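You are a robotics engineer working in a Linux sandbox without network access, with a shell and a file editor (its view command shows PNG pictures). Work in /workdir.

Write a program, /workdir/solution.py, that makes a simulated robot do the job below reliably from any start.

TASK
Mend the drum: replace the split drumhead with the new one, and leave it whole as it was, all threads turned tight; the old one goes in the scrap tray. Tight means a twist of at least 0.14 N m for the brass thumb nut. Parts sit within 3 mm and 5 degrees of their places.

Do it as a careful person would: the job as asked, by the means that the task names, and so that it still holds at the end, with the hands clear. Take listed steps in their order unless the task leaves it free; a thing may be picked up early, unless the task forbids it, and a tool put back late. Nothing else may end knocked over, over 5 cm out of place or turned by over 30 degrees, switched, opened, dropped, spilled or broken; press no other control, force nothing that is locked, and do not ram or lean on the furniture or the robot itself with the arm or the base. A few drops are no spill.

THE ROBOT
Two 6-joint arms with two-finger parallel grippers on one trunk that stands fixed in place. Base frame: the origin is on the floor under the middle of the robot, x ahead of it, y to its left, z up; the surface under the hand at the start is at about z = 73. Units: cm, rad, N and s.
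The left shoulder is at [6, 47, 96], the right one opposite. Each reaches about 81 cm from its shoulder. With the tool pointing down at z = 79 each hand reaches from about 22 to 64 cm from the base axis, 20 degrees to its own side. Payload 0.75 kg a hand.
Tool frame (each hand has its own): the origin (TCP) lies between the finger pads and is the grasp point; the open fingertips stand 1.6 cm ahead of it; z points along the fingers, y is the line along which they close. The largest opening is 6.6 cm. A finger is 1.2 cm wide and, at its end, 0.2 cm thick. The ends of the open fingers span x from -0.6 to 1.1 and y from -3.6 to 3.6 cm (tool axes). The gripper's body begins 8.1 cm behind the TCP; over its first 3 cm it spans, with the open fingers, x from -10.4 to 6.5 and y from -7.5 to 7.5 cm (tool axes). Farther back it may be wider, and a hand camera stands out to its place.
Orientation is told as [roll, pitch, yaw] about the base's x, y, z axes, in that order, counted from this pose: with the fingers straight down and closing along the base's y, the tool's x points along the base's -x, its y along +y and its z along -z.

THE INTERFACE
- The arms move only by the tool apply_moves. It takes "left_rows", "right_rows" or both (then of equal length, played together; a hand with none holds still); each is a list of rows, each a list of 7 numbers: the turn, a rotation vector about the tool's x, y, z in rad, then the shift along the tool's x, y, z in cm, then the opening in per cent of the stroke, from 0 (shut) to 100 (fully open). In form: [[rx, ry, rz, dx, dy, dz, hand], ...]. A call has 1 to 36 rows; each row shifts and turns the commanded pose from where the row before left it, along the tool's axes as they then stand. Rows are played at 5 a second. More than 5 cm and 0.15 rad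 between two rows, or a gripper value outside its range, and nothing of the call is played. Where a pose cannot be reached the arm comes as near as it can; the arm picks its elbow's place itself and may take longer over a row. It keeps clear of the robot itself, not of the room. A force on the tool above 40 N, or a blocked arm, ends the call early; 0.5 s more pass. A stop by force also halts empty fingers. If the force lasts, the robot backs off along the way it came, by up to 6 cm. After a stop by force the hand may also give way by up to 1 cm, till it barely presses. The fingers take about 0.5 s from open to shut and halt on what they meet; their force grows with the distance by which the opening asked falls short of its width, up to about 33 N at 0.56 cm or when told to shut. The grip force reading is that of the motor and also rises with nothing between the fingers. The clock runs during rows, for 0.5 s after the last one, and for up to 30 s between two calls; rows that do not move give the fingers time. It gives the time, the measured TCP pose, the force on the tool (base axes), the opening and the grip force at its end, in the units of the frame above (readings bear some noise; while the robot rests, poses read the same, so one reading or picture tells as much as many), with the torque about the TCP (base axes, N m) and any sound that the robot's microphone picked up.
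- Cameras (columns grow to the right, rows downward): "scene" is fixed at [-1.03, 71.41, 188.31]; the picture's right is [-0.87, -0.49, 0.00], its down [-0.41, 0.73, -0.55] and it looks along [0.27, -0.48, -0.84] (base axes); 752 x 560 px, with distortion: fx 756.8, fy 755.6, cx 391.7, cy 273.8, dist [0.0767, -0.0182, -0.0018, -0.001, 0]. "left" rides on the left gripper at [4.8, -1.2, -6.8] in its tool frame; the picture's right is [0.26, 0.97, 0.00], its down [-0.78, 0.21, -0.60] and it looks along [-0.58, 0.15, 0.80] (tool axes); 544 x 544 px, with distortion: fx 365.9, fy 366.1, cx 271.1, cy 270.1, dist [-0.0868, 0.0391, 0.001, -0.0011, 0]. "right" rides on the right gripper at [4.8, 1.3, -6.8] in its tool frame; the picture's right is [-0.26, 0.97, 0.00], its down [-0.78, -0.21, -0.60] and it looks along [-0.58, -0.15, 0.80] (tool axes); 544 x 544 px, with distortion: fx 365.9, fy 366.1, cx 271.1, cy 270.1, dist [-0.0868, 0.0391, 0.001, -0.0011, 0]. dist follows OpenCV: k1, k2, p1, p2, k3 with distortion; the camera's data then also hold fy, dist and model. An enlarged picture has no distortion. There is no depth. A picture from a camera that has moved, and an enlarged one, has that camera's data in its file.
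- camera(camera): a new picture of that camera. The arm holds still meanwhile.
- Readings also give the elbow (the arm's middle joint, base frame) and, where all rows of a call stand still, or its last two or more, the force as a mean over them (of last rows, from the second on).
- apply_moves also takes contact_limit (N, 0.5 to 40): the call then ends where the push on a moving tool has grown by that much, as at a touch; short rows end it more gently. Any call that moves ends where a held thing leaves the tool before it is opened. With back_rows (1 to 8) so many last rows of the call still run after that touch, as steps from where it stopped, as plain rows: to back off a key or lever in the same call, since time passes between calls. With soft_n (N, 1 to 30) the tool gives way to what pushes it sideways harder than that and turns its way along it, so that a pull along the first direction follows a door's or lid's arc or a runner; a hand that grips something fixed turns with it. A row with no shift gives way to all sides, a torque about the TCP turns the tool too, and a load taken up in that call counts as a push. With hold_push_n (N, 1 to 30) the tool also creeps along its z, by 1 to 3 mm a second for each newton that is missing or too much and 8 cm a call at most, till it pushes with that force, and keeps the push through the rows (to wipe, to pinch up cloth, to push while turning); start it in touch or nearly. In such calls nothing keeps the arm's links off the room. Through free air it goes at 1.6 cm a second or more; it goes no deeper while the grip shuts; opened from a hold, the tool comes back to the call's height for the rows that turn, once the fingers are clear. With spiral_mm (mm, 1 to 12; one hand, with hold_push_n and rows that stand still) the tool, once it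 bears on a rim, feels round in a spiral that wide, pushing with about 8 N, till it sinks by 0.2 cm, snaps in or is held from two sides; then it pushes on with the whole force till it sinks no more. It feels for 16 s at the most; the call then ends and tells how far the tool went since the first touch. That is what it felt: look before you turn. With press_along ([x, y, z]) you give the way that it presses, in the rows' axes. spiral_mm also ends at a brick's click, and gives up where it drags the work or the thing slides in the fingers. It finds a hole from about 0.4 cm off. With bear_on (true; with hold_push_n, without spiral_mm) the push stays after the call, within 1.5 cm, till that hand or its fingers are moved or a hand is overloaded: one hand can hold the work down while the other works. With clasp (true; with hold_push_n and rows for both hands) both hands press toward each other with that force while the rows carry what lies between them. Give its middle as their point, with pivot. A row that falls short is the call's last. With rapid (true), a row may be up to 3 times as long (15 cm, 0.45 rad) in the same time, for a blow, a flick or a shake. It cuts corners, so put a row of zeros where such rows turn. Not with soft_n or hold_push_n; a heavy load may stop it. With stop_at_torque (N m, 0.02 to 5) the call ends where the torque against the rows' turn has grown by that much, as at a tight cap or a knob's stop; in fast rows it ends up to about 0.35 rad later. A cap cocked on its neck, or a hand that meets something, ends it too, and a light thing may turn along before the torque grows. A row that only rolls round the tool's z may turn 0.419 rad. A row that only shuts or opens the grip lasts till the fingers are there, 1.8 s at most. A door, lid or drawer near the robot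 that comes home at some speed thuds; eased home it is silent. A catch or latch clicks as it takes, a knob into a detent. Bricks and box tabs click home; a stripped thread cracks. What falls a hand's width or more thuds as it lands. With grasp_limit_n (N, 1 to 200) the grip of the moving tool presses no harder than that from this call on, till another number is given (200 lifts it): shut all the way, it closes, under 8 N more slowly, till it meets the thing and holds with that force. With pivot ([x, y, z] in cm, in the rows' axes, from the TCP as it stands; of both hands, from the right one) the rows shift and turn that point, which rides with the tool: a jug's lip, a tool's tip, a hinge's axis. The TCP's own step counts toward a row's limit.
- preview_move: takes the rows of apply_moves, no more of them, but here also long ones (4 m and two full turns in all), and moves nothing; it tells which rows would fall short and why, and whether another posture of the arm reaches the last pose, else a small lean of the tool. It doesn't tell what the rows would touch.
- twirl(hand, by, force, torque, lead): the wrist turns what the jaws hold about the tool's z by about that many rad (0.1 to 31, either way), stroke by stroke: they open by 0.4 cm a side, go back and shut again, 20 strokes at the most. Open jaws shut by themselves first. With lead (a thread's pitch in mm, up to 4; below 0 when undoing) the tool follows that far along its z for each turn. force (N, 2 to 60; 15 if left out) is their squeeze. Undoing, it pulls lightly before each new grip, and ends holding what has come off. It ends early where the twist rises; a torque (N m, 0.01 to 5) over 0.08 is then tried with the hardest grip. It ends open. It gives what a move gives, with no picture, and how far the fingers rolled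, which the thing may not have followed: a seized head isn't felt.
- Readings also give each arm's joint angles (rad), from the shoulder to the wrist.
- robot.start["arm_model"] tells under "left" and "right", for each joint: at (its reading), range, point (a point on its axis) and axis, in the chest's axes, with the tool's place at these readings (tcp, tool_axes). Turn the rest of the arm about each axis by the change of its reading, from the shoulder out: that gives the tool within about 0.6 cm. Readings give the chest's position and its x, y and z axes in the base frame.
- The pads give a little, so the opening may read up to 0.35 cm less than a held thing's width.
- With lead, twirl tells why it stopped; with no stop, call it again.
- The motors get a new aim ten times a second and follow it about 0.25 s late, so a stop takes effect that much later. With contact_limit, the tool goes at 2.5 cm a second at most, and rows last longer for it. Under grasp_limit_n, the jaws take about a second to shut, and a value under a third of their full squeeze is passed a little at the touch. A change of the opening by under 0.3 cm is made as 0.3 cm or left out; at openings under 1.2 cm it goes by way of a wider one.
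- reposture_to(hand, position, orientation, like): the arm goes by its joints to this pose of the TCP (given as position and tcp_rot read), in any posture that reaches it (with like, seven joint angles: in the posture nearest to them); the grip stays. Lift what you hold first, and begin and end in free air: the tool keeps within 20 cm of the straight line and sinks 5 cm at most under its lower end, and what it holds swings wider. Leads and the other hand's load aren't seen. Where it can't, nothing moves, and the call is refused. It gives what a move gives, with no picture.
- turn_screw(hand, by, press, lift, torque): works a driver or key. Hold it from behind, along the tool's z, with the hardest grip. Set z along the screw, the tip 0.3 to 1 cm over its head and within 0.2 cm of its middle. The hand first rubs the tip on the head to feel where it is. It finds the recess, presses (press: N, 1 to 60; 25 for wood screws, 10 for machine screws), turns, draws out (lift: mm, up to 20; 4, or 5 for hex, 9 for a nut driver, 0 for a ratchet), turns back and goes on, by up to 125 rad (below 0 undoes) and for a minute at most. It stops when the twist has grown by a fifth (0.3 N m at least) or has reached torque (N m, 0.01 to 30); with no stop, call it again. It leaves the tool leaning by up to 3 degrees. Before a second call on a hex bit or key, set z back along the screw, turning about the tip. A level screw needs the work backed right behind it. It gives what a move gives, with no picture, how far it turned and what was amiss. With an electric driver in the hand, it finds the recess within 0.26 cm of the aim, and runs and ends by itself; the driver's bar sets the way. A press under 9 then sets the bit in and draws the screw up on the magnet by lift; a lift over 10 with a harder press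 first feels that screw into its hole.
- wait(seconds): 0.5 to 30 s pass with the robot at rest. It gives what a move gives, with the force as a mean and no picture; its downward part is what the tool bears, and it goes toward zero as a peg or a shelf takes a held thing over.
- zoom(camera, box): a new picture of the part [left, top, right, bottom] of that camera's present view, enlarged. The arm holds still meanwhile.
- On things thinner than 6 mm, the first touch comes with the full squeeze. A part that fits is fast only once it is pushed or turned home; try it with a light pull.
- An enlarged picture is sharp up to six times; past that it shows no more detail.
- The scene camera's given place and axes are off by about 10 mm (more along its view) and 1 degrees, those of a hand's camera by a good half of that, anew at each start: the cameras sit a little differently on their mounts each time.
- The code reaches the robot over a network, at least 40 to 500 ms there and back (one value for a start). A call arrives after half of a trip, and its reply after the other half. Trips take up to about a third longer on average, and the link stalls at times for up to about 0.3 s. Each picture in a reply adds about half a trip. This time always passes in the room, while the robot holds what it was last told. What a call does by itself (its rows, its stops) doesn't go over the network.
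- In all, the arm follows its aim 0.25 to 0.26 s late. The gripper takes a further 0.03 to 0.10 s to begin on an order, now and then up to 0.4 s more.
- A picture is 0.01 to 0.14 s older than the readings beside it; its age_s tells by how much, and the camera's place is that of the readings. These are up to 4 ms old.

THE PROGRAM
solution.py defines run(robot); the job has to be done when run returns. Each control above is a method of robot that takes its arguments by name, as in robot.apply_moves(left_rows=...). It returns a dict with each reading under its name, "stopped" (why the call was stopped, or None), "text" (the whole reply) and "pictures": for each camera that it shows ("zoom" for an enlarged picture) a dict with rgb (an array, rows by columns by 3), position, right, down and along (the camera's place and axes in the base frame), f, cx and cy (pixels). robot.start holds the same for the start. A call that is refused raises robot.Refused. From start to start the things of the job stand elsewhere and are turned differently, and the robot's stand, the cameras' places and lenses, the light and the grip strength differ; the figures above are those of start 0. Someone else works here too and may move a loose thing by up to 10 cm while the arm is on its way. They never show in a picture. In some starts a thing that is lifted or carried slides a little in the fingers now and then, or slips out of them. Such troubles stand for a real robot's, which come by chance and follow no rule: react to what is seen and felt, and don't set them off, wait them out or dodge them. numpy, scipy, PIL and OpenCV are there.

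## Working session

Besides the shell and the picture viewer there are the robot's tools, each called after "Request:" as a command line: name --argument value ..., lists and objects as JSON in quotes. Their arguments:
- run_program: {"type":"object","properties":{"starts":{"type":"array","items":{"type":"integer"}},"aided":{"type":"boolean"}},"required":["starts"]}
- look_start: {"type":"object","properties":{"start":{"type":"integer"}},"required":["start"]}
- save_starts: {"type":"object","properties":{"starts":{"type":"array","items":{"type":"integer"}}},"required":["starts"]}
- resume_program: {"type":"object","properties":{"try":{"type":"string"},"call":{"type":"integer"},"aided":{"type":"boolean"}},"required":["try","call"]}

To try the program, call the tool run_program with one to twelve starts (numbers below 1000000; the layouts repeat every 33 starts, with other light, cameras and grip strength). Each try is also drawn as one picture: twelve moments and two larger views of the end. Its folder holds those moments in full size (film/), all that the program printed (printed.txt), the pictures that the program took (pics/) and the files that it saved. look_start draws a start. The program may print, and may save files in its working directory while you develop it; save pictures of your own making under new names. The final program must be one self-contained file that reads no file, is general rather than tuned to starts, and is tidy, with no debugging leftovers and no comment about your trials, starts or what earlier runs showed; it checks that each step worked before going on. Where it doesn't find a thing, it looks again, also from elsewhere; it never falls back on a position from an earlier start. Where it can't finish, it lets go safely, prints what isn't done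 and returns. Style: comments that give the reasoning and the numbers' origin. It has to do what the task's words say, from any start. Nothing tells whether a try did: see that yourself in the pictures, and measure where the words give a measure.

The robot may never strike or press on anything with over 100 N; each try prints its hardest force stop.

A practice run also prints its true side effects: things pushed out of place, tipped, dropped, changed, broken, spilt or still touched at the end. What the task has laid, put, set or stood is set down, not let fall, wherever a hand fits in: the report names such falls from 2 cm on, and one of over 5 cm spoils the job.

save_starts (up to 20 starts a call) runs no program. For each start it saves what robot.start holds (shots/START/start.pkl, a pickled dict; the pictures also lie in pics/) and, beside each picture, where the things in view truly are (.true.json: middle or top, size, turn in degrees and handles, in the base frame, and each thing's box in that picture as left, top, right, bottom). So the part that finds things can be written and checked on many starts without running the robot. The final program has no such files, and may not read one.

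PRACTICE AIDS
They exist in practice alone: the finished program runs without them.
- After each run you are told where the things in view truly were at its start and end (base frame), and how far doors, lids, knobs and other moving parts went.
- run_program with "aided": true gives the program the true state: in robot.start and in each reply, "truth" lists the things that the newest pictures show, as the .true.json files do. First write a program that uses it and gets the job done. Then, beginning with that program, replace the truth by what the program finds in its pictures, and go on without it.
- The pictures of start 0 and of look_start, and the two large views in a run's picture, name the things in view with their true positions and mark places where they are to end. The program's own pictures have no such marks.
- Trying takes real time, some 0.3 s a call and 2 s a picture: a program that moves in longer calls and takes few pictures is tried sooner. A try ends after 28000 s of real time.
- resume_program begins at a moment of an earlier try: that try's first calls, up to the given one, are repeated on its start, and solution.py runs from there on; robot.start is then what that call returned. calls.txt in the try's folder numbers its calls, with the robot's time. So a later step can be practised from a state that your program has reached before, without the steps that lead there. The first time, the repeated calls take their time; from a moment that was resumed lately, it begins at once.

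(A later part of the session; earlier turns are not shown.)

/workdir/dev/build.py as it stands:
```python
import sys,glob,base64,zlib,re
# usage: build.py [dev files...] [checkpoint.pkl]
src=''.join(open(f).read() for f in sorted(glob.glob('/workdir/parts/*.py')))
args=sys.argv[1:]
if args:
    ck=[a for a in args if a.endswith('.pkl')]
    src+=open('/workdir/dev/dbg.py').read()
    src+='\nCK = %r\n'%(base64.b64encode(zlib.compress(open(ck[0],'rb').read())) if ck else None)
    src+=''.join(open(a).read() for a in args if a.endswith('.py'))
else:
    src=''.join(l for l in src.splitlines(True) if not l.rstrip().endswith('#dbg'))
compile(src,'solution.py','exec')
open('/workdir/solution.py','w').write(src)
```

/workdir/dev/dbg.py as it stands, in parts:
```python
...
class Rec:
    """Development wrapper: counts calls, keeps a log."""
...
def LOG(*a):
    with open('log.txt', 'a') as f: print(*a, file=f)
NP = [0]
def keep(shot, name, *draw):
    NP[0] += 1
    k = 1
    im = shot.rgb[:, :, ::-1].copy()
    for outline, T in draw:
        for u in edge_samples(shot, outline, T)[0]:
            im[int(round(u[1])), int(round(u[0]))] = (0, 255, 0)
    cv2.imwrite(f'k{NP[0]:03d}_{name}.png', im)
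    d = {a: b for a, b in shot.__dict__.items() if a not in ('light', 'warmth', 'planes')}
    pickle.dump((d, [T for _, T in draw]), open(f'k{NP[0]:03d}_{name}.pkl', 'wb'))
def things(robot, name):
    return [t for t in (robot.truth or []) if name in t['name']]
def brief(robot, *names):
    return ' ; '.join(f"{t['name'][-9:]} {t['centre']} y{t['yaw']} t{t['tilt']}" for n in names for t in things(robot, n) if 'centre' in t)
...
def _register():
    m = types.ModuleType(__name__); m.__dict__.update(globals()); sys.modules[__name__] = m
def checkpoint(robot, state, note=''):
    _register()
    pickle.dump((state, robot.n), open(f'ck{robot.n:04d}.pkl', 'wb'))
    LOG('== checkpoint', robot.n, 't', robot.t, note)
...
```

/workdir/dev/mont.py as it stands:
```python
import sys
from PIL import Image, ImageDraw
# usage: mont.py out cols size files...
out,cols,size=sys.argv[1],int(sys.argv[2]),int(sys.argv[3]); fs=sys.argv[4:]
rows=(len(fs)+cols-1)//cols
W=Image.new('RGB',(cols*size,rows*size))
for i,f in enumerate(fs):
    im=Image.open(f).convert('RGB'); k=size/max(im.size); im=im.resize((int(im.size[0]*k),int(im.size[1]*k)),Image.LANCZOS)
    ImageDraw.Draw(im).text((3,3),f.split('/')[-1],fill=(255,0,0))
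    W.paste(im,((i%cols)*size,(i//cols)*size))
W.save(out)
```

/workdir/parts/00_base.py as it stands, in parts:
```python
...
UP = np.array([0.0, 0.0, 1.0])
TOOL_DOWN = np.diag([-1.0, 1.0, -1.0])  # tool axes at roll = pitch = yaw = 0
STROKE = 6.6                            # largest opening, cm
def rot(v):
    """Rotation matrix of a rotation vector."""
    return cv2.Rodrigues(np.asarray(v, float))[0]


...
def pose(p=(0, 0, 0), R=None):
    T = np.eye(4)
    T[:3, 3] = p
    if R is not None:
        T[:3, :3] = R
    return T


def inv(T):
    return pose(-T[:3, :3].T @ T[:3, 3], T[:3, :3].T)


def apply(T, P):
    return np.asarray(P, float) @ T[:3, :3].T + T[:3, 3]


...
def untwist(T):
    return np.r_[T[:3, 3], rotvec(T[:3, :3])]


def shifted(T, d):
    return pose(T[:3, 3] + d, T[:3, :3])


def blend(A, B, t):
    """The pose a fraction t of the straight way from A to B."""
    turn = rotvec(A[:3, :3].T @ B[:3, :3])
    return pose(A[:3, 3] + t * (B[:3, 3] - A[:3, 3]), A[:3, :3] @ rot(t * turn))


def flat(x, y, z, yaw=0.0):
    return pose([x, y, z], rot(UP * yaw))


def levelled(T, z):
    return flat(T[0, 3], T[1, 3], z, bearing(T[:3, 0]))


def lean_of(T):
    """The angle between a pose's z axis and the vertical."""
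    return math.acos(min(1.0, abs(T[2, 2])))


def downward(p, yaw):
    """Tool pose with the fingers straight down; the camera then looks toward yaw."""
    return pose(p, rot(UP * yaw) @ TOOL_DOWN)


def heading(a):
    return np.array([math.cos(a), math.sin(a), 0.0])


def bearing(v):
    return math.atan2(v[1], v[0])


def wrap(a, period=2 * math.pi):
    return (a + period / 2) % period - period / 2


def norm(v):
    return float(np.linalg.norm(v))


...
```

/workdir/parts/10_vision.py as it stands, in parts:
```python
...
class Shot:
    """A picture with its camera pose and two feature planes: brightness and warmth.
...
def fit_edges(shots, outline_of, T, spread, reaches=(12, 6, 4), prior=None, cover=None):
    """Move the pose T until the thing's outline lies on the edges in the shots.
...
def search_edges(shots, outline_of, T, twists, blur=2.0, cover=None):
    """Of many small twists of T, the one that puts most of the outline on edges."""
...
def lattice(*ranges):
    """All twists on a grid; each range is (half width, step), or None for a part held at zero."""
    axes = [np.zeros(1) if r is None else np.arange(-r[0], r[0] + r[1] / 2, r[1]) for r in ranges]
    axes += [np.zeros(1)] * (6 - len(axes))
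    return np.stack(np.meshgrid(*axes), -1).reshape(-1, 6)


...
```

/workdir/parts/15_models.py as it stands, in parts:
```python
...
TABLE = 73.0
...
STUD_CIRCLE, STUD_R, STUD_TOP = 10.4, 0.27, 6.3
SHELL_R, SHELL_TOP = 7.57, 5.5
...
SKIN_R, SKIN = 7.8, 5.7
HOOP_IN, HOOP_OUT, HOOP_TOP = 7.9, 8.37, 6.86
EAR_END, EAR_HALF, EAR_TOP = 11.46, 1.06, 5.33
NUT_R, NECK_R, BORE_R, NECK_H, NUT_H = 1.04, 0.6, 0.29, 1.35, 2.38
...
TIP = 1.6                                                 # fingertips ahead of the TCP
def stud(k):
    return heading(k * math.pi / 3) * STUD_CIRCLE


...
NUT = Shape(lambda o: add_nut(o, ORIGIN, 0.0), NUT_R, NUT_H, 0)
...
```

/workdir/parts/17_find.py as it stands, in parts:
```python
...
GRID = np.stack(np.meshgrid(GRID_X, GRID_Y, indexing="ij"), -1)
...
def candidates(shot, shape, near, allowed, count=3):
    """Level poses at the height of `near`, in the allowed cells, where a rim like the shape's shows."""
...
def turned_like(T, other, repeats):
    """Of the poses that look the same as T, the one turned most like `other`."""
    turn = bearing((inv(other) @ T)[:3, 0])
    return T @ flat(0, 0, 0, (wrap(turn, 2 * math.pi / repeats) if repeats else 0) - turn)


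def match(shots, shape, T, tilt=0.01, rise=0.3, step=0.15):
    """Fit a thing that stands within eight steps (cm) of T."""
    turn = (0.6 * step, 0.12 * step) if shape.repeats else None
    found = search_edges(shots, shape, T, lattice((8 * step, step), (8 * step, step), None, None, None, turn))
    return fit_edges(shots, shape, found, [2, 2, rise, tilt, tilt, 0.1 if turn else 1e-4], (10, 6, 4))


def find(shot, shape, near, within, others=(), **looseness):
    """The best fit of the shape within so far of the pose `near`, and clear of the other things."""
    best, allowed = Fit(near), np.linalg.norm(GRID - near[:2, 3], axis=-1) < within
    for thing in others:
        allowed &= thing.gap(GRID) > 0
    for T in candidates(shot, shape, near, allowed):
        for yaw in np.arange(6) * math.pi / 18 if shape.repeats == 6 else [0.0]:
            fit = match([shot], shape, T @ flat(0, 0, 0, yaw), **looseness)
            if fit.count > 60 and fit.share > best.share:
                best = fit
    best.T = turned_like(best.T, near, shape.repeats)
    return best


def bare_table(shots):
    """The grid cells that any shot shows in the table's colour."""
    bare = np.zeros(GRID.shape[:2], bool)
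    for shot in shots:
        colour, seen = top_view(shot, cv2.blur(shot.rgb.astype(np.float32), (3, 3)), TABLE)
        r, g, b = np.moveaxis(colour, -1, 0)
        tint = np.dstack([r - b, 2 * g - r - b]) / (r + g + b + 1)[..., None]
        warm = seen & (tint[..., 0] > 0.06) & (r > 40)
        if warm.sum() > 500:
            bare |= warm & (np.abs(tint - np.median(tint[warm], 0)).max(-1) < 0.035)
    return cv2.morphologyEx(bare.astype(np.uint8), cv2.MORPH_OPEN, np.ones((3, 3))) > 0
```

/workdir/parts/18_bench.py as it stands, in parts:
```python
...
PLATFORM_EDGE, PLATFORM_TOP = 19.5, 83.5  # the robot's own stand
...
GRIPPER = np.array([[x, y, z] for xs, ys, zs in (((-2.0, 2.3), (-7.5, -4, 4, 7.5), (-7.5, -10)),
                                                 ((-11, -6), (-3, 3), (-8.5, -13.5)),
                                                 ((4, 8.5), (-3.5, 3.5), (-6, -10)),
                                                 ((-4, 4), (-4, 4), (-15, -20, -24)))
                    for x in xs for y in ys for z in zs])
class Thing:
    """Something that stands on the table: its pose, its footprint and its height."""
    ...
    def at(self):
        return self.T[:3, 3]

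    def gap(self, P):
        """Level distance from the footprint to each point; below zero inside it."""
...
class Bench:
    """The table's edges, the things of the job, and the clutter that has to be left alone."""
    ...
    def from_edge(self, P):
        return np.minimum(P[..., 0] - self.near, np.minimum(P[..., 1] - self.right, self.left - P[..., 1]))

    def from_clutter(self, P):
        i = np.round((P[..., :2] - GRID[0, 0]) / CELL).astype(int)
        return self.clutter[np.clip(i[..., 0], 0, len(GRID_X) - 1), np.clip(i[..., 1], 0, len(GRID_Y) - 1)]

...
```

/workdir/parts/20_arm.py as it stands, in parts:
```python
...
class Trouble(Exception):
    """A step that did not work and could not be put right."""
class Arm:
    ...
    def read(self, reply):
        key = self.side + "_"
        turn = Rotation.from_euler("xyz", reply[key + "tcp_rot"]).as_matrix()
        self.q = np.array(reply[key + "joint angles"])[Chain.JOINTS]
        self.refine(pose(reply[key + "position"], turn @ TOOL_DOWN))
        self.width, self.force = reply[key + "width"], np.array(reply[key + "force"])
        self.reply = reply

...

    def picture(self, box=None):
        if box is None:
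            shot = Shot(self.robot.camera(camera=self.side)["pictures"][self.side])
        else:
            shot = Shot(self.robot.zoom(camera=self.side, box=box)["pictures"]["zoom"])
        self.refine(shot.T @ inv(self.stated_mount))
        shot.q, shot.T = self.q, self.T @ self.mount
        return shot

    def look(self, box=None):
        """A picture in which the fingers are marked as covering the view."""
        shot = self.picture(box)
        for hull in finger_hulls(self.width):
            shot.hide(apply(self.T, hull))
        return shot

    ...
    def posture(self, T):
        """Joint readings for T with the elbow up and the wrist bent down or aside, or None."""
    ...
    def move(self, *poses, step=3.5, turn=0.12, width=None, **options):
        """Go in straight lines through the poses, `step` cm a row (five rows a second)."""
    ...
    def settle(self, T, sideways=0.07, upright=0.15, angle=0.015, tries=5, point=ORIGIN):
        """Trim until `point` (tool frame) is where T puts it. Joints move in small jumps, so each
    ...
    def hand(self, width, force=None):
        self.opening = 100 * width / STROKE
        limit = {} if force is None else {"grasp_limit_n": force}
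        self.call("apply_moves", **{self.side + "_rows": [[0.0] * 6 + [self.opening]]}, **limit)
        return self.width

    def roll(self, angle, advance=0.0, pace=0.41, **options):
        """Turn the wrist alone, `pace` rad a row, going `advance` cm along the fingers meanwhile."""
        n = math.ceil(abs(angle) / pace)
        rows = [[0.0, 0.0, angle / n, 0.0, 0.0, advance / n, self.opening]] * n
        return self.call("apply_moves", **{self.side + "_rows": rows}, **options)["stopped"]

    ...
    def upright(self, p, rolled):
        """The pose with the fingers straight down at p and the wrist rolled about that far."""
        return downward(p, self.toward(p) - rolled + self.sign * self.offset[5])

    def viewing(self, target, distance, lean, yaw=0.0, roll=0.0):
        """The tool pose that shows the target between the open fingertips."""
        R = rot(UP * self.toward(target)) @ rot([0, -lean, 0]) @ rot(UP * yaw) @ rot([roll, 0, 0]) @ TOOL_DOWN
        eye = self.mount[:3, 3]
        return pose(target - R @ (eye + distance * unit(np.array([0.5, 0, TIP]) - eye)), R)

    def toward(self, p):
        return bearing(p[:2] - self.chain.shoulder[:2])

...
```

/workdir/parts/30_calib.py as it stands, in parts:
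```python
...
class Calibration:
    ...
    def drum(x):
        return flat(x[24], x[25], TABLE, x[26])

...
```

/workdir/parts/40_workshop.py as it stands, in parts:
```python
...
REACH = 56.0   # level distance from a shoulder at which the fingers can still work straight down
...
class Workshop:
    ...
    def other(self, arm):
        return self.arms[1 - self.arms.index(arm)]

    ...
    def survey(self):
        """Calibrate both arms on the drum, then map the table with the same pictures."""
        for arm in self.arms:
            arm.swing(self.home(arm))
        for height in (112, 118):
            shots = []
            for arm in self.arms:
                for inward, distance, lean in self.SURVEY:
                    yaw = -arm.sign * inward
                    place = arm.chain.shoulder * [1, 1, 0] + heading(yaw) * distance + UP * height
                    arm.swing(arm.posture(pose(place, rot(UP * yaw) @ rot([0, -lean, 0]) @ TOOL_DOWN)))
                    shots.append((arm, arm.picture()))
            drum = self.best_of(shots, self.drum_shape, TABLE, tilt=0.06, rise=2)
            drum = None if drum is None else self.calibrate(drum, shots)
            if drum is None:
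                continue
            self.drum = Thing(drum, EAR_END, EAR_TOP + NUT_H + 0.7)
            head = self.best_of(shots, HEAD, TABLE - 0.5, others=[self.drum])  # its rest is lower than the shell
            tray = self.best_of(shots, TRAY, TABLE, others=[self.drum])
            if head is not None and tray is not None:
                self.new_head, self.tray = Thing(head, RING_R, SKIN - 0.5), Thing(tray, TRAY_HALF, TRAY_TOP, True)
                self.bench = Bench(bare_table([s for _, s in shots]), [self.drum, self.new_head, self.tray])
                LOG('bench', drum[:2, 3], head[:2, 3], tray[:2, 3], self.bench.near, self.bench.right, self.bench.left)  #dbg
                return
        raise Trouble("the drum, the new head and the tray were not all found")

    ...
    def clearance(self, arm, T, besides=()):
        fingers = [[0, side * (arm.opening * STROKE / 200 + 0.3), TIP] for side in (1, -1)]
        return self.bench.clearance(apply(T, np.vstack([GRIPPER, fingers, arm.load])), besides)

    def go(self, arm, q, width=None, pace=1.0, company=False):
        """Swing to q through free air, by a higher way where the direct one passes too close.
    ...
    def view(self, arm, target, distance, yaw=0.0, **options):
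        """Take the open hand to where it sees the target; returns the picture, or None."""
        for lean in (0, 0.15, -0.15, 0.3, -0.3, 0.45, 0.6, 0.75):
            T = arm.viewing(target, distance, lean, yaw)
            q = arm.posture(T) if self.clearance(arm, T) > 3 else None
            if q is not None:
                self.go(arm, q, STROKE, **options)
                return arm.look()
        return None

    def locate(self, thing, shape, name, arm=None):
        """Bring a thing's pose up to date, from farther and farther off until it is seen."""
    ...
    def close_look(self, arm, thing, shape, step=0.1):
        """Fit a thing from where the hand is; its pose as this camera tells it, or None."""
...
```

```bash
cd /workdir; python3 - <<'E'
s=open('parts/17_find.py').read()
old=s[s.index('    for T in candidates(shot, shape, near, allowed):'):s.index('def bare_table')]
s=s.replace(old,'''    for T in candidates(shot, shape, near, allowed):
        yaws = bearing(near[:3, 0]) + np.arange(-3, 3) * math.pi / 18 if shape.repeats == 6 else [0.0]
        for yaw in yaws:
            fit = match([shot], shape, T @ flat(0, 0, 0, yaw), **looseness)
            if fit.count > 60 and fit.share > best.share:
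                best = fit
    best.T = turned_like(best.T, near, shape.repeats)
    if shape.repeats == 6 and best.count:  # where nuts are missing, one of the six turns fits better
        fits = [fit_edges([shot], shape, best.T @ flat(0, 0, 0, k * math.pi / 3), [0.1] * 3 + [0.005] * 3, (4,))
                for k in range(6)]
        best = max(fits, key=lambda fit: fit.share + 0.04 * (fit is fits[0]))
    return best


''')
open('parts/17_find.py','w').write(s)
s=open('parts/20_arm.py').read()
s=s.replace('''        """A picture in which the fingers are marked as covering the view."""
        shot = self.picture(box)
''','''        """A picture in which the fingers are marked as covering the view."""
        shot = self.picture()
''').replace("def look(self, box=None)","def look(self)")
s=s.replace('''    def picture(self, box=None):
        if box is None:
            shot = Shot(self.robot.camera(camera=self.side)["pictures"][self.side])
        else:
            shot = Shot(self.robot.zoom(camera=self.side, box=box)["pictures"]["zoom"])
''','''    def picture(self):
        shot = Shot(self.robot.camera(camera=self.side)["pictures"][self.side])
''')
s=s.replace('''    def viewing(''','''    def plumb(self, p):
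        """The pose with the fingers straight down at p, turned as they are now."""
        return downward(p, bearing(-self.T[:3, 0]))

    def viewing(''')
open('parts/20_arm.py','w').write(s)
s=open('parts/40_workshop.py').read()
s=s.replace("self.go(arm, q, STROKE, **options)","self.go(arm, q, None if len(arm.load) else STROKE, **options)")
s=s.replace('''        """Take the open hand to where it sees the target; returns the picture, or None."""''','''        """Take the hand to where it sees the target; returns the picture, or None."""''')
s=s.replace('''                self.bench = Bench(''','''                self.drum_home = Thing(drum, EAR_END, 0.0)
                self.bench = Bench(''')
s+='''
    def free_spots(self, arm, near, room, edge):
        """Places on the table in this arm's reach with so much room, the nearest to `near` first."""
        bench, distance = self.bench, arm.distance(GRID)
        free = ((bench.room(GRID) > room) & (self.drum_home.gap(GRID) > room) & (bench.from_edge(GRID) > edge)
                & (bench.from_clutter(GRID) > room + 7) & (distance > 26) & (distance < REACH - 3))
        spots = GRID[::2, ::2][free[::2, ::2]]
        order = np.argsort(np.linalg.norm(spots - near[:2], axis=1))
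        return np.c_[spots[order], np.full(len(order), TABLE)]
'''
open('parts/40_workshop.py','w').write(s)
E
cat > parts/50_shift.py <<'E'


# ---------------------------------------------------------------- holding the hoop's wall

HARD = 200.0  # this grasp limit lifts the limit: about 33 N
ROLL = 2.9    # the wrist rolls 3.05 rad either way


class Dragging(Workshop):
    """The arms stand far apart, so part of the stud circle is beyond both. The drum is then
    drawn nearer and turned by the hoop's wall, and put back afterwards."""

    def wall_grips(self):
        """Each arm with each tool pose (hoop's frame) that has the wall between the fingers, midway
        between two ears and with the fingertips a quarter centimetre over the skin."""
        for arm in self.arms:
            for k in range(6):
                for side in (1, -1):
                    a = (k + 0.5) * math.pi / 3
                    yield arm, downward(heading(a) * (HOOP_IN + HOOP_OUT) / 2 + UP * (SKIN + 0.25 + TIP),
                                        a + side * math.pi / 2)

    @staticmethod
    def followed(arm, poses):
        """For how many of these upright tool poses in a row the arm's reach and wrist roll suffice."""
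        rolled = np.unwrap([wrap(arm.toward(T[:3, 3]) - bearing(-T[:3, 0])) for T in poses])
        good = (np.abs(rolled) < ROLL - 0.1) & (arm.distance(np.array(poses)[:, :3, 3]) < REACH + 1.5)
        return int(np.r_[good, False].argmin())

    def grip_wall(self, arm, thing, shape, grip):
        """Close on the wall of the hoop, on the drum or off it; False where it was not there."""
        q = arm.posture(shifted(thing.T @ grip, UP * 4))
        if q is None:
            return False
        self.go(arm, q, 3.0)
        T, _ = self.close_look(arm, thing, shape)
        if T is None:
            return False
        G = downward(apply(T, grip[:3, 3]), bearing(-(T @ grip)[:3, 0]))
        arm.move(shifted(G, UP * 1.8), G, step=1.0)
        arm.settle(G, 0.1, 0.1)
        held = 0.1 < arm.hand(0, HARD) < 0.8
        LOG('wall', arm.side, arm.width, untwist(inv(G) @ arm.T))  #dbg
        if not held:
            self.let_go(arm, 3.0)
        return held

    @staticmethod
    def let_go(arm, width, rise=4.0):
        arm.hand(width)
        arm.load = np.zeros((0, 3))
        arm.move(shifted(arm.T, UP * rise), step=1.5)

    def shift_drum(self, goal):
        for _ in range(9):
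            self.locate(self.drum, self.drum_shape, "drum")
            off = untwist(inv(self.drum.T) @ goal)
            LOG('shift', off, brief(self.arms[0].robot, 'shell'))  #dbg
            if norm(off[:3]) < 0.8 and abs(off[5]) < 0.06:
                return
            way = [blend(self.drum.T, goal, t) for t in np.linspace(0, 1, 21)]

            def worth(option):
                poses = [T @ option[1] for T in way]
                n = self.followed(option[0], poses)
                return n, -option[0].distance(poses[0][:3, 3]) - option[0].distance(poses[max(n - 1, 0)][:3, 3])

            arm, grip = max(self.wall_grips(), key=worth)
            n = worth((arm, grip))[0]
            if n < 2:
                break
            if self.grip_wall(arm, self.drum, self.drum_shape, grip):
                grip = inv(self.drum.T) @ arm.T
                steps = int((n - 1) / 20 * (norm(off[:3]) + 8 * abs(off[5]))) + 1  # about 1 cm each
                arm.move(*[blend(self.drum.T, way[n - 1], (i + 1) / steps) @ grip for i in range(steps)], step=1.5)
                self.drum.T = levelled(arm.T @ inv(grip), TABLE)
                self.let_go(arm, 3.0)
        raise Trouble("the drum could not be brought where it was needed")

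    def in_reach(self, hands):
        """The studs, each with an arm, that can be worked on now; `hands` lists the arms for each."""
        options = [(arm.distance(apply(self.drum.T, stud(k))), k, arm) for k in hands for arm in hands[k]]
        return [(k, arm) for distance, k, arm in sorted(options, key=lambda o: o[:2]) if distance < REACH]

    def bring_in_reach(self, hands):
        """Move the drum to where most of these studs are in reach, by the shortest way there and home."""
        self.locate(self.drum, self.drum_shape, "drum")
        bench, start, home = self.bench, self.drum.at, self.drum_home
        places = GRID[np.linalg.norm(GRID - start[:2], axis=-1) < 14]
        ways = start[:2] + np.linspace(0, 1, 9)[:, None, None] * (places - start[:2])
        # Room for the ears, the shell well on the table, and the fingers clear of the robot's stand.
        for room, need in ((bench.room(ways, [self.drum]), EAR_END + 1.5), (bench.from_edge(ways), SHELL_R + 3),
                           (ways[..., 0] - PLATFORM_EDGE, STUD_CIRCLE + 5.5)):
            places = np.where((room.min(0) > min(need, room[0, 0] - 0.5))[:, None], places, np.nan)
        places = places[np.isfinite(places[:, 0])]
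        detour = np.linalg.norm(places - start[:2], axis=1) + np.linalg.norm(places - home.at[:2], axis=1)
        now, best = bearing(self.drum.T[:3, 0]), (-np.inf,)
        for turn in np.arange(-3.0, 3.01, 0.05):
            count = sum(np.any([arm.distance(places + (rot(UP * (now + turn)) @ stud(k))[:2]) < REACH - 1.3
                                for arm in hands[k]], 0) for k in hands)
            score = 100 * count - detour - 8 * (abs(turn) + abs(wrap(now + turn - bearing(home.T[:3, 0]))))
            best = max(best, (score.max(), *places[score.argmax()], now + turn))
        LOG('bring', best, start, now)  #dbg
        self.shift_drum(flat(best[1], best[2], TABLE, best[3]))
E
cat > parts/60_nuts.py <<'E'


# ---------------------------------------------------------------- the thumb nuts

PITCH = 0.1        # cm a turn
NUT_GRIP = 1.55    # fingertips over the nut's foot: on its head, and just over the hoop's rim
NUT_OPEN = 3.2     # opening that clears the head by half a centimetre
NUT_POINTS = np.array([[x, y, TIP + NUT_GRIP] for x in (-1, 1) for y in (-1, 1)], float)


class Nuts(Dragging):

    def __init__(self, robot):
        super().__init__(robot)
        self.parked = {}  # stud: the arm that took its nut off, and the nut on the table

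    def over_stud(self, arm, k, height):
        """Take the fingertips so high over stud k, with the camera facing the drum. Returns the
        top of the ear as this camera tells it, or None where the stud is out of reach."""
        for _ in range(3):
            ear = apply(self.drum.T, stud(k) + UP * EAR_TOP)
            if arm.distance(ear) > REACH + 1:
                return None
            rolled = np.clip(wrap(arm.toward(ear) - bearing(self.drum.at - ear)), -ROLL, ROLL)
            self.go(arm, arm.posture(arm.upright(ear + UP * (height + TIP), rolled)),
                    None if len(arm.load) else NUT_OPEN)
            T, _ = self.close_look(arm, self.drum, self.drum_shape)
            if T is not None:
                return apply(T, stud(k) + UP * EAR_TOP)
            self.locate(self.drum, self.drum_shape, "drum", self.other(arm) if len(arm.load) else arm)
        raise Trouble("a stud is not to be seen from close by")

    def gauge_nut(self, arm, k):
        """From beside the nut, measure how high it stands on its stud; returns its foot, or None."""
        T, shot = self.close_look(arm, self.drum, self.drum_shape, 0.06)
        if T is None:
            return None
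        nut = T @ pose(stud(k) + UP * (EAR_TOP + self.nuts[k]))
        nut = search_edges([shot], NUT, nut, lattice(None, None, (0.4, 0.02)))
        fit = fit_edges([shot], NUT, nut, [0.01, 0.01, 0.3, 0.002, 0.002, 1e-4], (6, 4))
        LOG('   nut', k, round(fit.share, 2), fit.count, 'lift', round(apply(inv(T), fit.T[:3, 3])[2] - EAR_TOP, 3), near_truth(arm.robot, 'nut', fit.T), brief(arm.robot, 'shell')[9:])  #dbg
        if fit.share < 0.6:
            return None
        self.nuts[k] = apply(inv(T), fit.T[:3, 3])[2] - EAR_TOP
        return fit.T[:3, 3]

    def pinch_nut(self, arm, k, force):
        """With the open fingers about the nut: centre them on it and shut them."""
        foot = self.gauge_nut(arm, k)
        if foot is None:
            return False
        ok = arm.settle(arm.plumb(foot + UP * (NUT_GRIP + TIP)), 0.08, 0.12, tries=3)
        LOG('   settle', ok, arm.T[:3, 3] - foot - UP * (NUT_GRIP + TIP), round(lean_of(arm.T), 3))  #dbg
        return 1.85 < arm.hand(0, force) < 2.3

    def straddle(self, arm, k, rolled):
        """Bring the open fingers down about the nut on stud k; False where it is out of reach."""
        ear = self.over_stud(arm, k, 5.5)
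        if ear is None:
            return False
        arm.roll(rolled - arm.rolled)
        G = arm.plumb(ear + UP * (self.nuts[k] + NUT_GRIP + TIP))
        arm.move(shifted(G, UP * 1.6), step=1.5)
        arm.settle(shifted(G, UP * 1.6), 0.15, 0.4, tries=2)
        arm.move(G, step=0.8)
        return True

    @staticmethod
    def wind_back(arm, rolled):
        arm.hand(NUT_OPEN)
        arm.roll(rolled - arm.rolled)

    def held_nut(self, arm):
        """The pose of the nut's foot in the tool's frame, or None where the hand is empty."""
        if not 1.85 < arm.width < 2.3:
            return None
        shot = arm.look()
        nut = arm.T @ pose([0, 0, TIP + NUT_GRIP], TOOL_DOWN)
        found = search_edges([shot], NUT, nut, lattice((0.6, 0.04), (0.08, 0.04), (0.6, 0.04)))
        fit = fit_edges([shot], NUT, found, [0.5, 0.1, 0.5, 0.01, 0.1, 1e-4], (10, 6, 4))
        keep(shot, 'held', (NUT, fit.T)); LOG('held', round(fit.share, 2), fit.count, untwist(inv(nut) @ fit.T))  #dbg
        return inv(arm.T) @ (fit.T if fit.share > 0.6 else nut)

    def unscrew(self, arm, k):
        """Turn the nut off its stud and lift it."""
        turned = 0.0
        for stroke in range(14):
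            if not self.pinch_nut(arm, k, HARD if stroke == 0 else 14):
                return False
            if stroke == 0:
                before = self.drum.T
                arm.roll(-0.4, pace=0.08)
                LOG('   break', arm.reply[arm.side + '_moment'])  #dbg
                self.locate_spin(arm, before)
            start = arm.rolled
            arm.roll(-ROLL - start, -PITCH * 0.9)
            turned += (start - arm.rolled) / (2 * math.pi)
            LOG('stroke', stroke, round(turned, 2), arm.width, arm.reply['time_s'])  #dbg
            if turned > 6.8:
                arm.move(shifted(arm.T, UP * 3), step=0.6)
                return True
            self.nuts[k] = min(self.nuts[k] + 0.9 * PITCH, 0.65)
            self.wind_back(arm, ROLL)

    def locate_spin(self, arm, before):
        T, shot = self.close_look(arm, self.drum, self.drum_shape, 0.1)
        LOG('   spin', T is not None, untwist(inv(before) @ self.drum.T), brief(arm.robot, 'shell'))  #dbg
        if T is None:
            raise Trouble("spun")

    def stand_nut(self, arm, near):
        """Stand the held nut on a free spot of the table."""
        for spot in self.free_spots(arm, near, 4.2, 4.5):
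            for rolled in sorted(np.linspace(-2.4, 2.4, 7), key=lambda r: abs(r - arm.rolled)):
                G = arm.upright(spot + UP * (NUT_GRIP + TIP), rolled)
                if self.bench.clearance(apply(G, GRIPPER)) > 1.5:
                    self.go(arm, arm.posture(shifted(G, UP * 3)))
                    grip = self.held_nut(arm)
                    if grip is None:
                        return None
                    G = flat(*spot, bearing((arm.T @ grip)[:3, 0])) @ inv(grip)
                    arm.move(shifted(G, UP * 0.6), step=1.0)
                    arm.settle(shifted(G, UP * 0.5), 0.3, 0.15, tries=2)
                    arm.move(shifted(G, -UP * 0.1), step=0.25)
                    nut = Thing(levelled(arm.T @ grip, TABLE), NUT_R, NUT_H)
                    LOG('stand', spot, (arm.T @ grip)[:3, 3])  #dbg
                    self.let_go(arm, NUT_OPEN)
                    self.close_look(arm, nut, NUT)
                    LOG('stood', nut.at, near_truth(arm.robot, 'nut', nut.T))  #dbg
                    self.bench.things.append(nut)
                    return nut
        raise Trouble("there is no room on the table for a nut")

    def take_nuts_off(self):
        while self.nuts:
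            hands = {k: self.arms for k in self.nuts}
            if not self.in_reach(hands):
                self.bring_in_reach(hands)
                checkpoint(self, 'shifted')  #dbg
            k, arm = self.in_reach(hands)[0]
            LOG('#### nut', k, arm.side)  #dbg
            if self.straddle(arm, k, ROLL):
                if not self.unscrew(arm, k):
                    raise Trouble("unscrew")
                del self.nuts[k]
                arm.load = NUT_POINTS
                self.held_nut(arm)
                self.parked[k] = arm, self.stand_nut(arm, arm.T[:3, 3])
                checkpoint(self, f'nut {k} off')  #dbg
E
python3 - <<'E'
s=open('/workdir/dev/dbg.py').read()
s=s[:s.index('def checkpoint')]+'''def near_truth(robot, name, T):
    t = [t for t in things(robot, name) if 'centre' in t]
    t = min(t, key=lambda t: norm(np.array(t['centre'][:2]) - T[:2, 3])) if t else None
    return t and f"{t['centre']} y{t['yaw']} t{t['tilt']}"
def checkpoint(job, note=''):
    _register(); robot = job.arms[0].robot
    replies = [a.reply for a in job.arms]
    for a in job.arms: a.reply = {k: v for k, v in a.reply.items() if k not in ('pictures', 'truth')}
    pickle.dump((job, robot.n), open(f'ck{robot.n:04d}.pkl', 'wb'))
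    LOG('== checkpoint', robot.n, 't', robot.t, note)
def restore(robot):
    _register()
    job, n = pickle.loads(zlib.decompress(base64.b64decode(CK)))
    robot = Rec(robot, n)
    for a in job.arms: a.robot = robot
    return job
'''
s=s.replace('''    cv2.imwrite(f'k{NP[0]:03d}_{name}.png', im)
    d = {a: b for a, b in shot.__dict__.items() if a not in ('light', 'warmth', 'planes')}
    pickle.dump((d, [T for _, T in draw]), open(f'k{NP[0]:03d}_{name}.pkl', 'wb'))
''','''    name = name.replace(' ', '')
    cv2.imwrite(f'k{NP[0]:03d}_{name}.jpg', im, [cv2.IMWRITE_JPEG_QUALITY, 93])
    d = {a: b for a, b in shot.__dict__.items() if a not in ('light', 'warmth', 'planes')}
    pickle.dump((d, [T for _, T in draw]), open(f'k{NP[0]:03d}_{name}.pkl', 'wb'))
    with open('log.txt', 'a') as f: f.write(f'[{NP[0]}] ')
''')
open('/workdir/dev/dbg.py','w').write(s)
E
cat > dev/e10.py <<'E'
class Job(Nuts): pass
def run(robot):
    job = Job(Rec(robot))
    job.survey(); checkpoint(job, 'survey')
    job.take_nuts_off()
E
python3 dev/build.py dev/e10.py; df -h /workdir | tail -1; du -sh runs
```

```text
/dev/vda        252G  2.6G   79G   4% /
917M	runs
```

Request:
run_program --starts '[3,11,24]' --aided true

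```text
start 3: the program crashed; ended at 228 s after 128 calls; force stops 0; side effects: none; picture: runs/019_start3/film.png
truly, at the start (base frame, cm): blue drum shell middle [44.1, -7.5, 76.2], turned -86.0 degrees; drum hoop middle [44.1, -7.5, 79.0], turned -86.0 degrees; new drumhead middle [37.9, -32.6, 77.5], turned -115.0 degrees; brass thumb nut middle [49.9, -16.1, 79.5], turned -86.0 degrees; brass thumb nut middle [54.4, -6.8, 79.5], turned -86.0 degrees; brass thumb nut middle [48.6, 1.8, 79.5], turned -86.0 degrees; brass thumb nut middle [38.2, 1.1, 79.5], turned -86.0 degrees; brass thumb nut middle [33.7, -8.2, 79.5], turned -86.0 degrees; brass thumb nut middle [39.5, -16.9, 79.5], turned -86.0 degrees; split drumhead middle [44.1, -7.5, 78.0], turned -86.0 degrees; drum scrap top [38.0, 30.3, 73.4], turned -92.0 degrees; scrap tray middle [38.0, 30.3, 74.4], turned -92.0 degrees
truly, at the end (base frame, cm): blue drum shell middle [43.4, -8.1, 76.2], turned -88.0 degrees; drum hoop middle [43.4, -8.1, 79.0], turned -88.0 degrees; new drumhead middle [37.9, -32.6, 77.5], turned -115.0 degrees; brass thumb nut middle [48.9, -16.9, 79.5], turned -88.0 degrees; brass thumb nut middle [53.8, -7.7, 79.5], turned -88.0 degrees; brass thumb nut middle [48.3, 1.1, 79.5], turned -88.0 degrees; brass thumb nut middle [37.9, 0.7, 79.5], turned -88.0 degrees; brass thumb nut middle [33.0, -8.5, 79.5], turned -88.0 degrees; brass thumb nut middle [32.9, -19.4, 74.2], turned -27.0 degrees; split drumhead middle [43.4, -8.1, 78.0], turned -88.0 degrees; drum scrap top [38.0, 30.3, 73.4], turned -92.0 degrees; round wooden rest middle [37.9, -32.6, 75.5], turned -115.0 degrees; scrap tray middle [38.0, 30.3, 74.4], turned -92.0 degrees; drum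 leaflet middle [74.8, -10.2, 86.3], turned -83.0 degrees
Traceback (most recent call last):
  File "solution.py", line 1436, in run
    job.take_nuts_off()
    ~~~~~~~~~~~~~~~~~^^
  File "solution.py", line 1367, in take_nuts_off
    raise Trouble("unscrew")
<run_path>.Trouble: unscrew

start 11: the program crashed; ended at 116 s after 56 calls; force stops 0; side effects: drum nut is still touched; picture: runs/019_start11/film.png
truly, at the start (base frame, cm): blue drum shell middle [47.5, -3.8, 76.2], turned -132.0 degrees; drum hoop middle [47.5, -3.8, 79.0], turned -132.0 degrees; new drumhead middle [47.0, -32.1, 77.5], turned -92.0 degrees; brass thumb nut middle [45.4, -14.0, 79.5], turned -132.0 degrees; brass thumb nut middle [55.3, -10.8, 79.5], turned -132.0 degrees; brass thumb nut middle [57.4, -0.6, 79.5], turned -132.0 degrees; brass thumb nut middle [49.6, 6.3, 79.5], turned -132.0 degrees; brass thumb nut middle [39.8, 3.1, 79.5], turned -132.0 degrees; brass thumb nut middle [37.6, -7.1, 79.5], turned -132.0 degrees; split drumhead middle [47.5, -3.8, 78.0], turned -132.0 degrees; drum scrap top [55.7, 29.8, 73.4], turned -92.0 degrees
truly, at the end (base frame, cm): blue drum shell middle [47.5, -3.8, 76.2], turned -132.0 degrees; drum hoop middle [47.5, -3.8, 79.0], turned -132.0 degrees; new drumhead middle [47.0, -32.1, 77.5], turned -92.0 degrees; brass thumb nut middle [45.5, -14.0, 79.5], turned -132.0 degrees; brass thumb nut middle [55.3, -10.7, 79.5], turned -132.0 degrees; brass thumb nut middle [57.4, -0.5, 79.5], turned -132.0 degrees; brass thumb nut middle [49.6, 6.4, 79.5], turned -131.0 degrees; brass thumb nut middle [39.7, 3.1, 79.5], turned -131.0 degrees; brass thumb nut middle [37.7, -7.1, 79.5], turned -113.0 degrees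; split drumhead middle [47.5, -3.8, 78.0], turned -132.0 degrees; drum scrap top [55.7, 29.8, 73.4], turned -92.0 degrees; round wooden rest middle [47.0, -32.1, 75.5], turned -92.0 degrees; drum leaflet middle [79.4, -10.2, 86.3], turned -100.0 degrees; scrap tray middle [55.7, 29.8, 74.4], turned -92.0 degrees
Traceback (most recent call last):
  File "solution.py", line 1436, in run
    job.take_nuts_off()
    ~~~~~~~~~~~~~~~~~^^
  File "solution.py", line 1366, in take_nuts_off
    if not self.unscrew(arm, k):
           ~~~~~~~~~~~~^^^^^^^^
  File "solution.py", line 1317, in unscrew
    self.locate_spin(arm, before)
    ~~~~~~~~~~~~~~~~^^^^^^^^^^^^^
  File "solution.py", line 1332, in locate_spin
    raise Trouble("spun")
<run_path>.Trouble: spun

start 24: the program crashed; ended at 148 s after 67 calls; force stops 0; side effects: drum nut is still touched; picture: runs/019_start24/film.png
truly, at the start (base frame, cm): blue drum shell middle [49.4, 8.2, 76.2], turned -81.0 degrees; drum hoop middle [49.4, 8.2, 79.0], turned -81.0 degrees; new drumhead middle [40.4, -23.2, 77.5], turned -124.0 degrees; brass thumb nut middle [55.9, 0.1, 79.5], turned -81.0 degrees; brass thumb nut middle [59.6, 9.8, 79.5], turned -81.0 degrees; brass thumb nut middle [53.1, 17.9, 79.5], turned -81.0 degrees; brass thumb nut middle [42.8, 16.3, 79.5], turned -81.0 degrees; brass thumb nut middle [39.1, 6.7, 79.5], turned -81.0 degrees; brass thumb nut middle [45.6, -1.5, 79.5], turned -81.0 degrees; split drumhead middle [49.4, 8.2, 78.0], turned -81.0 degrees; drum scrap top [40.7, 33.3, 73.4], turned -89.0 degrees; scrap tray middle [40.7, 33.3, 74.4], turned -89.0 degrees
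truly, at the end (base frame, cm): blue drum shell middle [50.1, 8.9, 76.2], turned -91.0 degrees; drum hoop middle [50.1, 8.9, 79.0], turned -91.0 degrees; new drumhead middle [40.4, -23.2, 77.5], turned -124.0 degrees; brass thumb nut middle [55.2, -0.2, 79.5], turned -91.0 degrees; brass thumb nut middle [60.5, 8.7, 79.5], turned -91.0 degrees; brass thumb nut middle [55.4, 17.8, 79.5], turned -91.0 degrees; brass thumb nut middle [45.0, 17.9, 79.7], turned -156.0 degrees; brass thumb nut middle [39.7, 9.0, 79.5], turned -91.0 degrees; brass thumb nut middle [44.8, -0.1, 79.5], turned -91.0 degrees; split drumhead middle [50.1, 8.9, 78.0], turned -91.0 degrees; scrap tray middle [40.7, 33.3, 74.4], turned -89.0 degrees; drum leaflet middle [81.8, 15.1, 86.3], turned -94.0 degrees
Traceback (most recent call last):
  File "solution.py", line 1436, in run
    job.take_nuts_off()
    ~~~~~~~~~~~~~~~~~^^
  File "solution.py", line 1367, in take_nuts_off
    raise Trouble("unscrew")
<run_path>.Trouble: unscrew
```

```bash
cd /workdir; grep -v "^cal [lr]" runs/019_start3/log.txt | cut -c1-190 | head -80; for s in 11 24; do echo ==== $s; grep -v "^cal [lr]" runs/019_start$s/log.txt | cut -c1-190| tail -n +4; done
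```

```text
cal [ 0.002  0.001 -0.005  0.015 -0.016  0.029  0.452  0.187 -0.808 -0.    -0.    -0.002 -0.003 -0.001  0.001 -0.013  0.004  0.04  -0.668 -0.401  0.795  0.003 -0.008  0.005 44.247 -7.808  0.
bench [44.247 -7.808] [ 37.932 -32.882] [38.607 30.015] 22.0 -75.5 64.5
== checkpoint 44 t 88.4 survey
#### nut 4 right
go right [ 39.621 -17.123  85.43 ] rise 0 1 2.0
[1] close 0.91 198 [-0.029 -0.022  0.035  0.001  0.     0.001]
[2] close 0.82 87 [-0.088 -0.001 -0.006 -0.    -0.001 -0.003]
   nut 4 0.7 44 lift 0.009 [39.5, -16.9, 79.5] y-86.0 t0  [44.1, -7.5, 76.2] y-86.0 t0
   settle False [-0.013  0.011  0.166] 0.012
   break [0.04, -0.27, -0.07]
[3] close 0.84 75 [-0.075 -0.019 -0.014  0.001 -0.001 -0.003]
   spin True [-0.075 -0.019  0.     0.     0.    -0.003] rum shell [44.0, -7.5, 76.2] y-86.0 t0
stroke 0 0.86 2.04 113.8
[4] close 0.83 88 [-0.03   0.003  0.03  -0.    -0.    -0.006]
   nut 4 0.73 44 lift 0.105 [39.3, -16.8, 79.6] y-114.0 t0  [43.9, -7.5, 76.2] y-87.0 t0
   settle False [-0.094  0.048 -0.128] 0.008
stroke 1 1.77 2.06 127.0
[5] close 0.83 89 [-0.112 -0.005  0.044 -0.    -0.    -0.013]
   nut 4 0.73 44 lift 0.198 [39.0, -16.8, 79.7] y-143.0 t0  [43.8, -7.6, 76.2] y-87.0 t0
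   settle False [0.148 0.035 0.074] 0.01
stroke 2 2.69 2.08 140.2
[6] close 0.82 88 [-0.061 -0.06   0.048 -0.    -0.    -0.009]
   nut 4 0.68 44 lift 0.295 [38.9, -16.8, 79.8] y-171.0 t0  [43.8, -7.6, 76.2] y-88.0 t0
   settle False [0.064 0.112 0.084] 0.006
stroke 3 3.61 2.06 153.5
[7] close 0.85 89 [-0.024  0.059  0.022 -0.    -0.001 -0.01 ]
   nut 4 0.73 44 lift 0.39 [38.8, -16.7, 79.9] y160.0 t0  [43.7, -7.5, 76.2] y-88.0 t0
   settle False [-0.122 -0.198 -0.172] 0.013
stroke 4 4.54 2.08 166.8
[8] close 0.82 88 [-0.065 -0.071  0.019 -0.001 -0.001  0.019]
   nut 4 0.73 44 lift 0.481 [38.9, -16.9, 80.0] y131.0 t0  [43.7, -7.6, 76.2] y-87.0 t0
   settle False [ 0.036 -0.175  0.039] 0.003
stroke 5 5.45 2.08 180.4
[9] close 0.82 88 [-0.056 -0.147  0.032 -0.    -0.001  0.003]
   nut 4 0.7 44 lift 0.574 [38.9, -17.0, 80.1] y101.0 t0  [43.6, -7.8, 76.2] y-87.0 t0
   settle False [-0.032 -0.085 -0.007] 0.001
stroke 6 6.37 2.08 193.7
[10] close 0.85 88 [-0.202 -0.185 -0.07   0.001 -0.001 -0.007]
   nut 4 0.75 44 lift 0.646 [38.6, -17.2, 80.1] y73.0 t0  [43.4, -8.0, 76.2] y-88.0 t0
   settle True [ 0.022 -0.069  0.098] 0.005
stroke 7 7.3 2.08 204.2
[11] held 0.86 28 [-0.238  0.007  0.11  -0.001 -0.002 -0.   ]
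go right [ 32.999 -20.     79.149] rise 3 3 0.1
[12] held 0.76 29 [-0.268  0.019  0.035  0.     0.017  0.   ]
stand [ 33. -20.  73.] [ 33.123 -19.871  73.166]
[13] close 0.84 44 [ 0.199 -0.064  0.195 -0.     0.001  0.   ]
stood [ 33.03  -19.684  73.   ] [32.9, -19.4, 74.2] y-27.0 t0
== checkpoint 122 t 216.8 nut 4 off
#### nut 3 right
go right [33.13  -8.642 85.43 ] rise 6 3 1.8
[14] close 0.89 220 [-0.004 -0.121  0.039  0.    -0.001 -0.004]
[15] close 0.71 66 [-0.038 -0.179 -0.016  0.    -0.001 -0.014]
==== 11
#### nut 3 right
go right [37.955 -7.025 85.43 ] rise 0 1 2.0
[1] close 0.89 242 [-0.028 -0.012  0.001  0.001 -0.005  0.002]
[2] close 0.79 70 [ 0.055  0.041 -0.032 -0.001 -0.    -0.008]
   nut 3 0.68 44 lift -0.001 [37.6, -7.1, 79.5] y-132.0 t0  [47.5, -3.8, 76.2] y-132.0 t0
   settle False [-0.035  0.178  0.02 ] 0.013
   break [0.31, 0.0, -0.16]
[3] close 0.65 46 [-0.021 -0.266 -0.103  0.    -0.001 -0.023]
   spin False [0. 0. 0. 0. 0. 0.] rum shell [47.5, -3.8, 76.2] y-132.0 t0
==== 24
#### nut 2 left
go left [43.883 15.759 85.43 ] rise 0 1 2.0
[1] close 0.92 194 [-0.022  0.017  0.041 -0.001 -0.001  0.001]
[2] close 0.8 103 [-0.046 -0.098  0.045 -0.     0.     0.001]
   nut 2 0.89 44 lift 0.001 [42.8, 16.3, 79.5] y-81.0 t0  [49.4, 8.2, 76.2] y-81.0 t0
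   settle True [0.06  0.045 0.03 ] 0.004
   break [-0.11, -0.23, -0.16]
[3] close 0.83 52 [0.079 0.013 0.1   0.    0.001 0.01 ]
   spin True [0.079 0.013 0.    0.    0.    0.01 ] rum shell [49.4, 8.2, 76.2] y-81.0 t0
stroke 0 0.86 2.08 125.7
[4] close 0.88 105 [-0.081 -0.1    0.037 -0.001  0.001  0.003]
   nut 2 0.93 44 lift 0.089 [42.8, 16.2, 79.6] y-110.0 t0  [49.4, 8.2, 76.2] y-80.0 t0
   settle False [0.169 0.024 0.273] 0.006
   call 64 apply_moves | stopped in row 15 (left hand): the held thing left the tool; the commanded pose is now the measured one | stopped in row 15 (left hand): the held thing left the tool
stroke 1 1.77 0.0 141.7
[5] close 0.23 102 [ 0.307  0.446 -0.038  0.    -0.    -0.014]
```

```bash
cd /workdir; python3 dev/mont.py dev/m0.png 3 544 runs/019_start11/k00[123]*.jpg runs/019_start3/k015*.jpg runs/019_start3/k011*.jpg runs/019_start24/k004*.jpg
```

```text
(no output)
```

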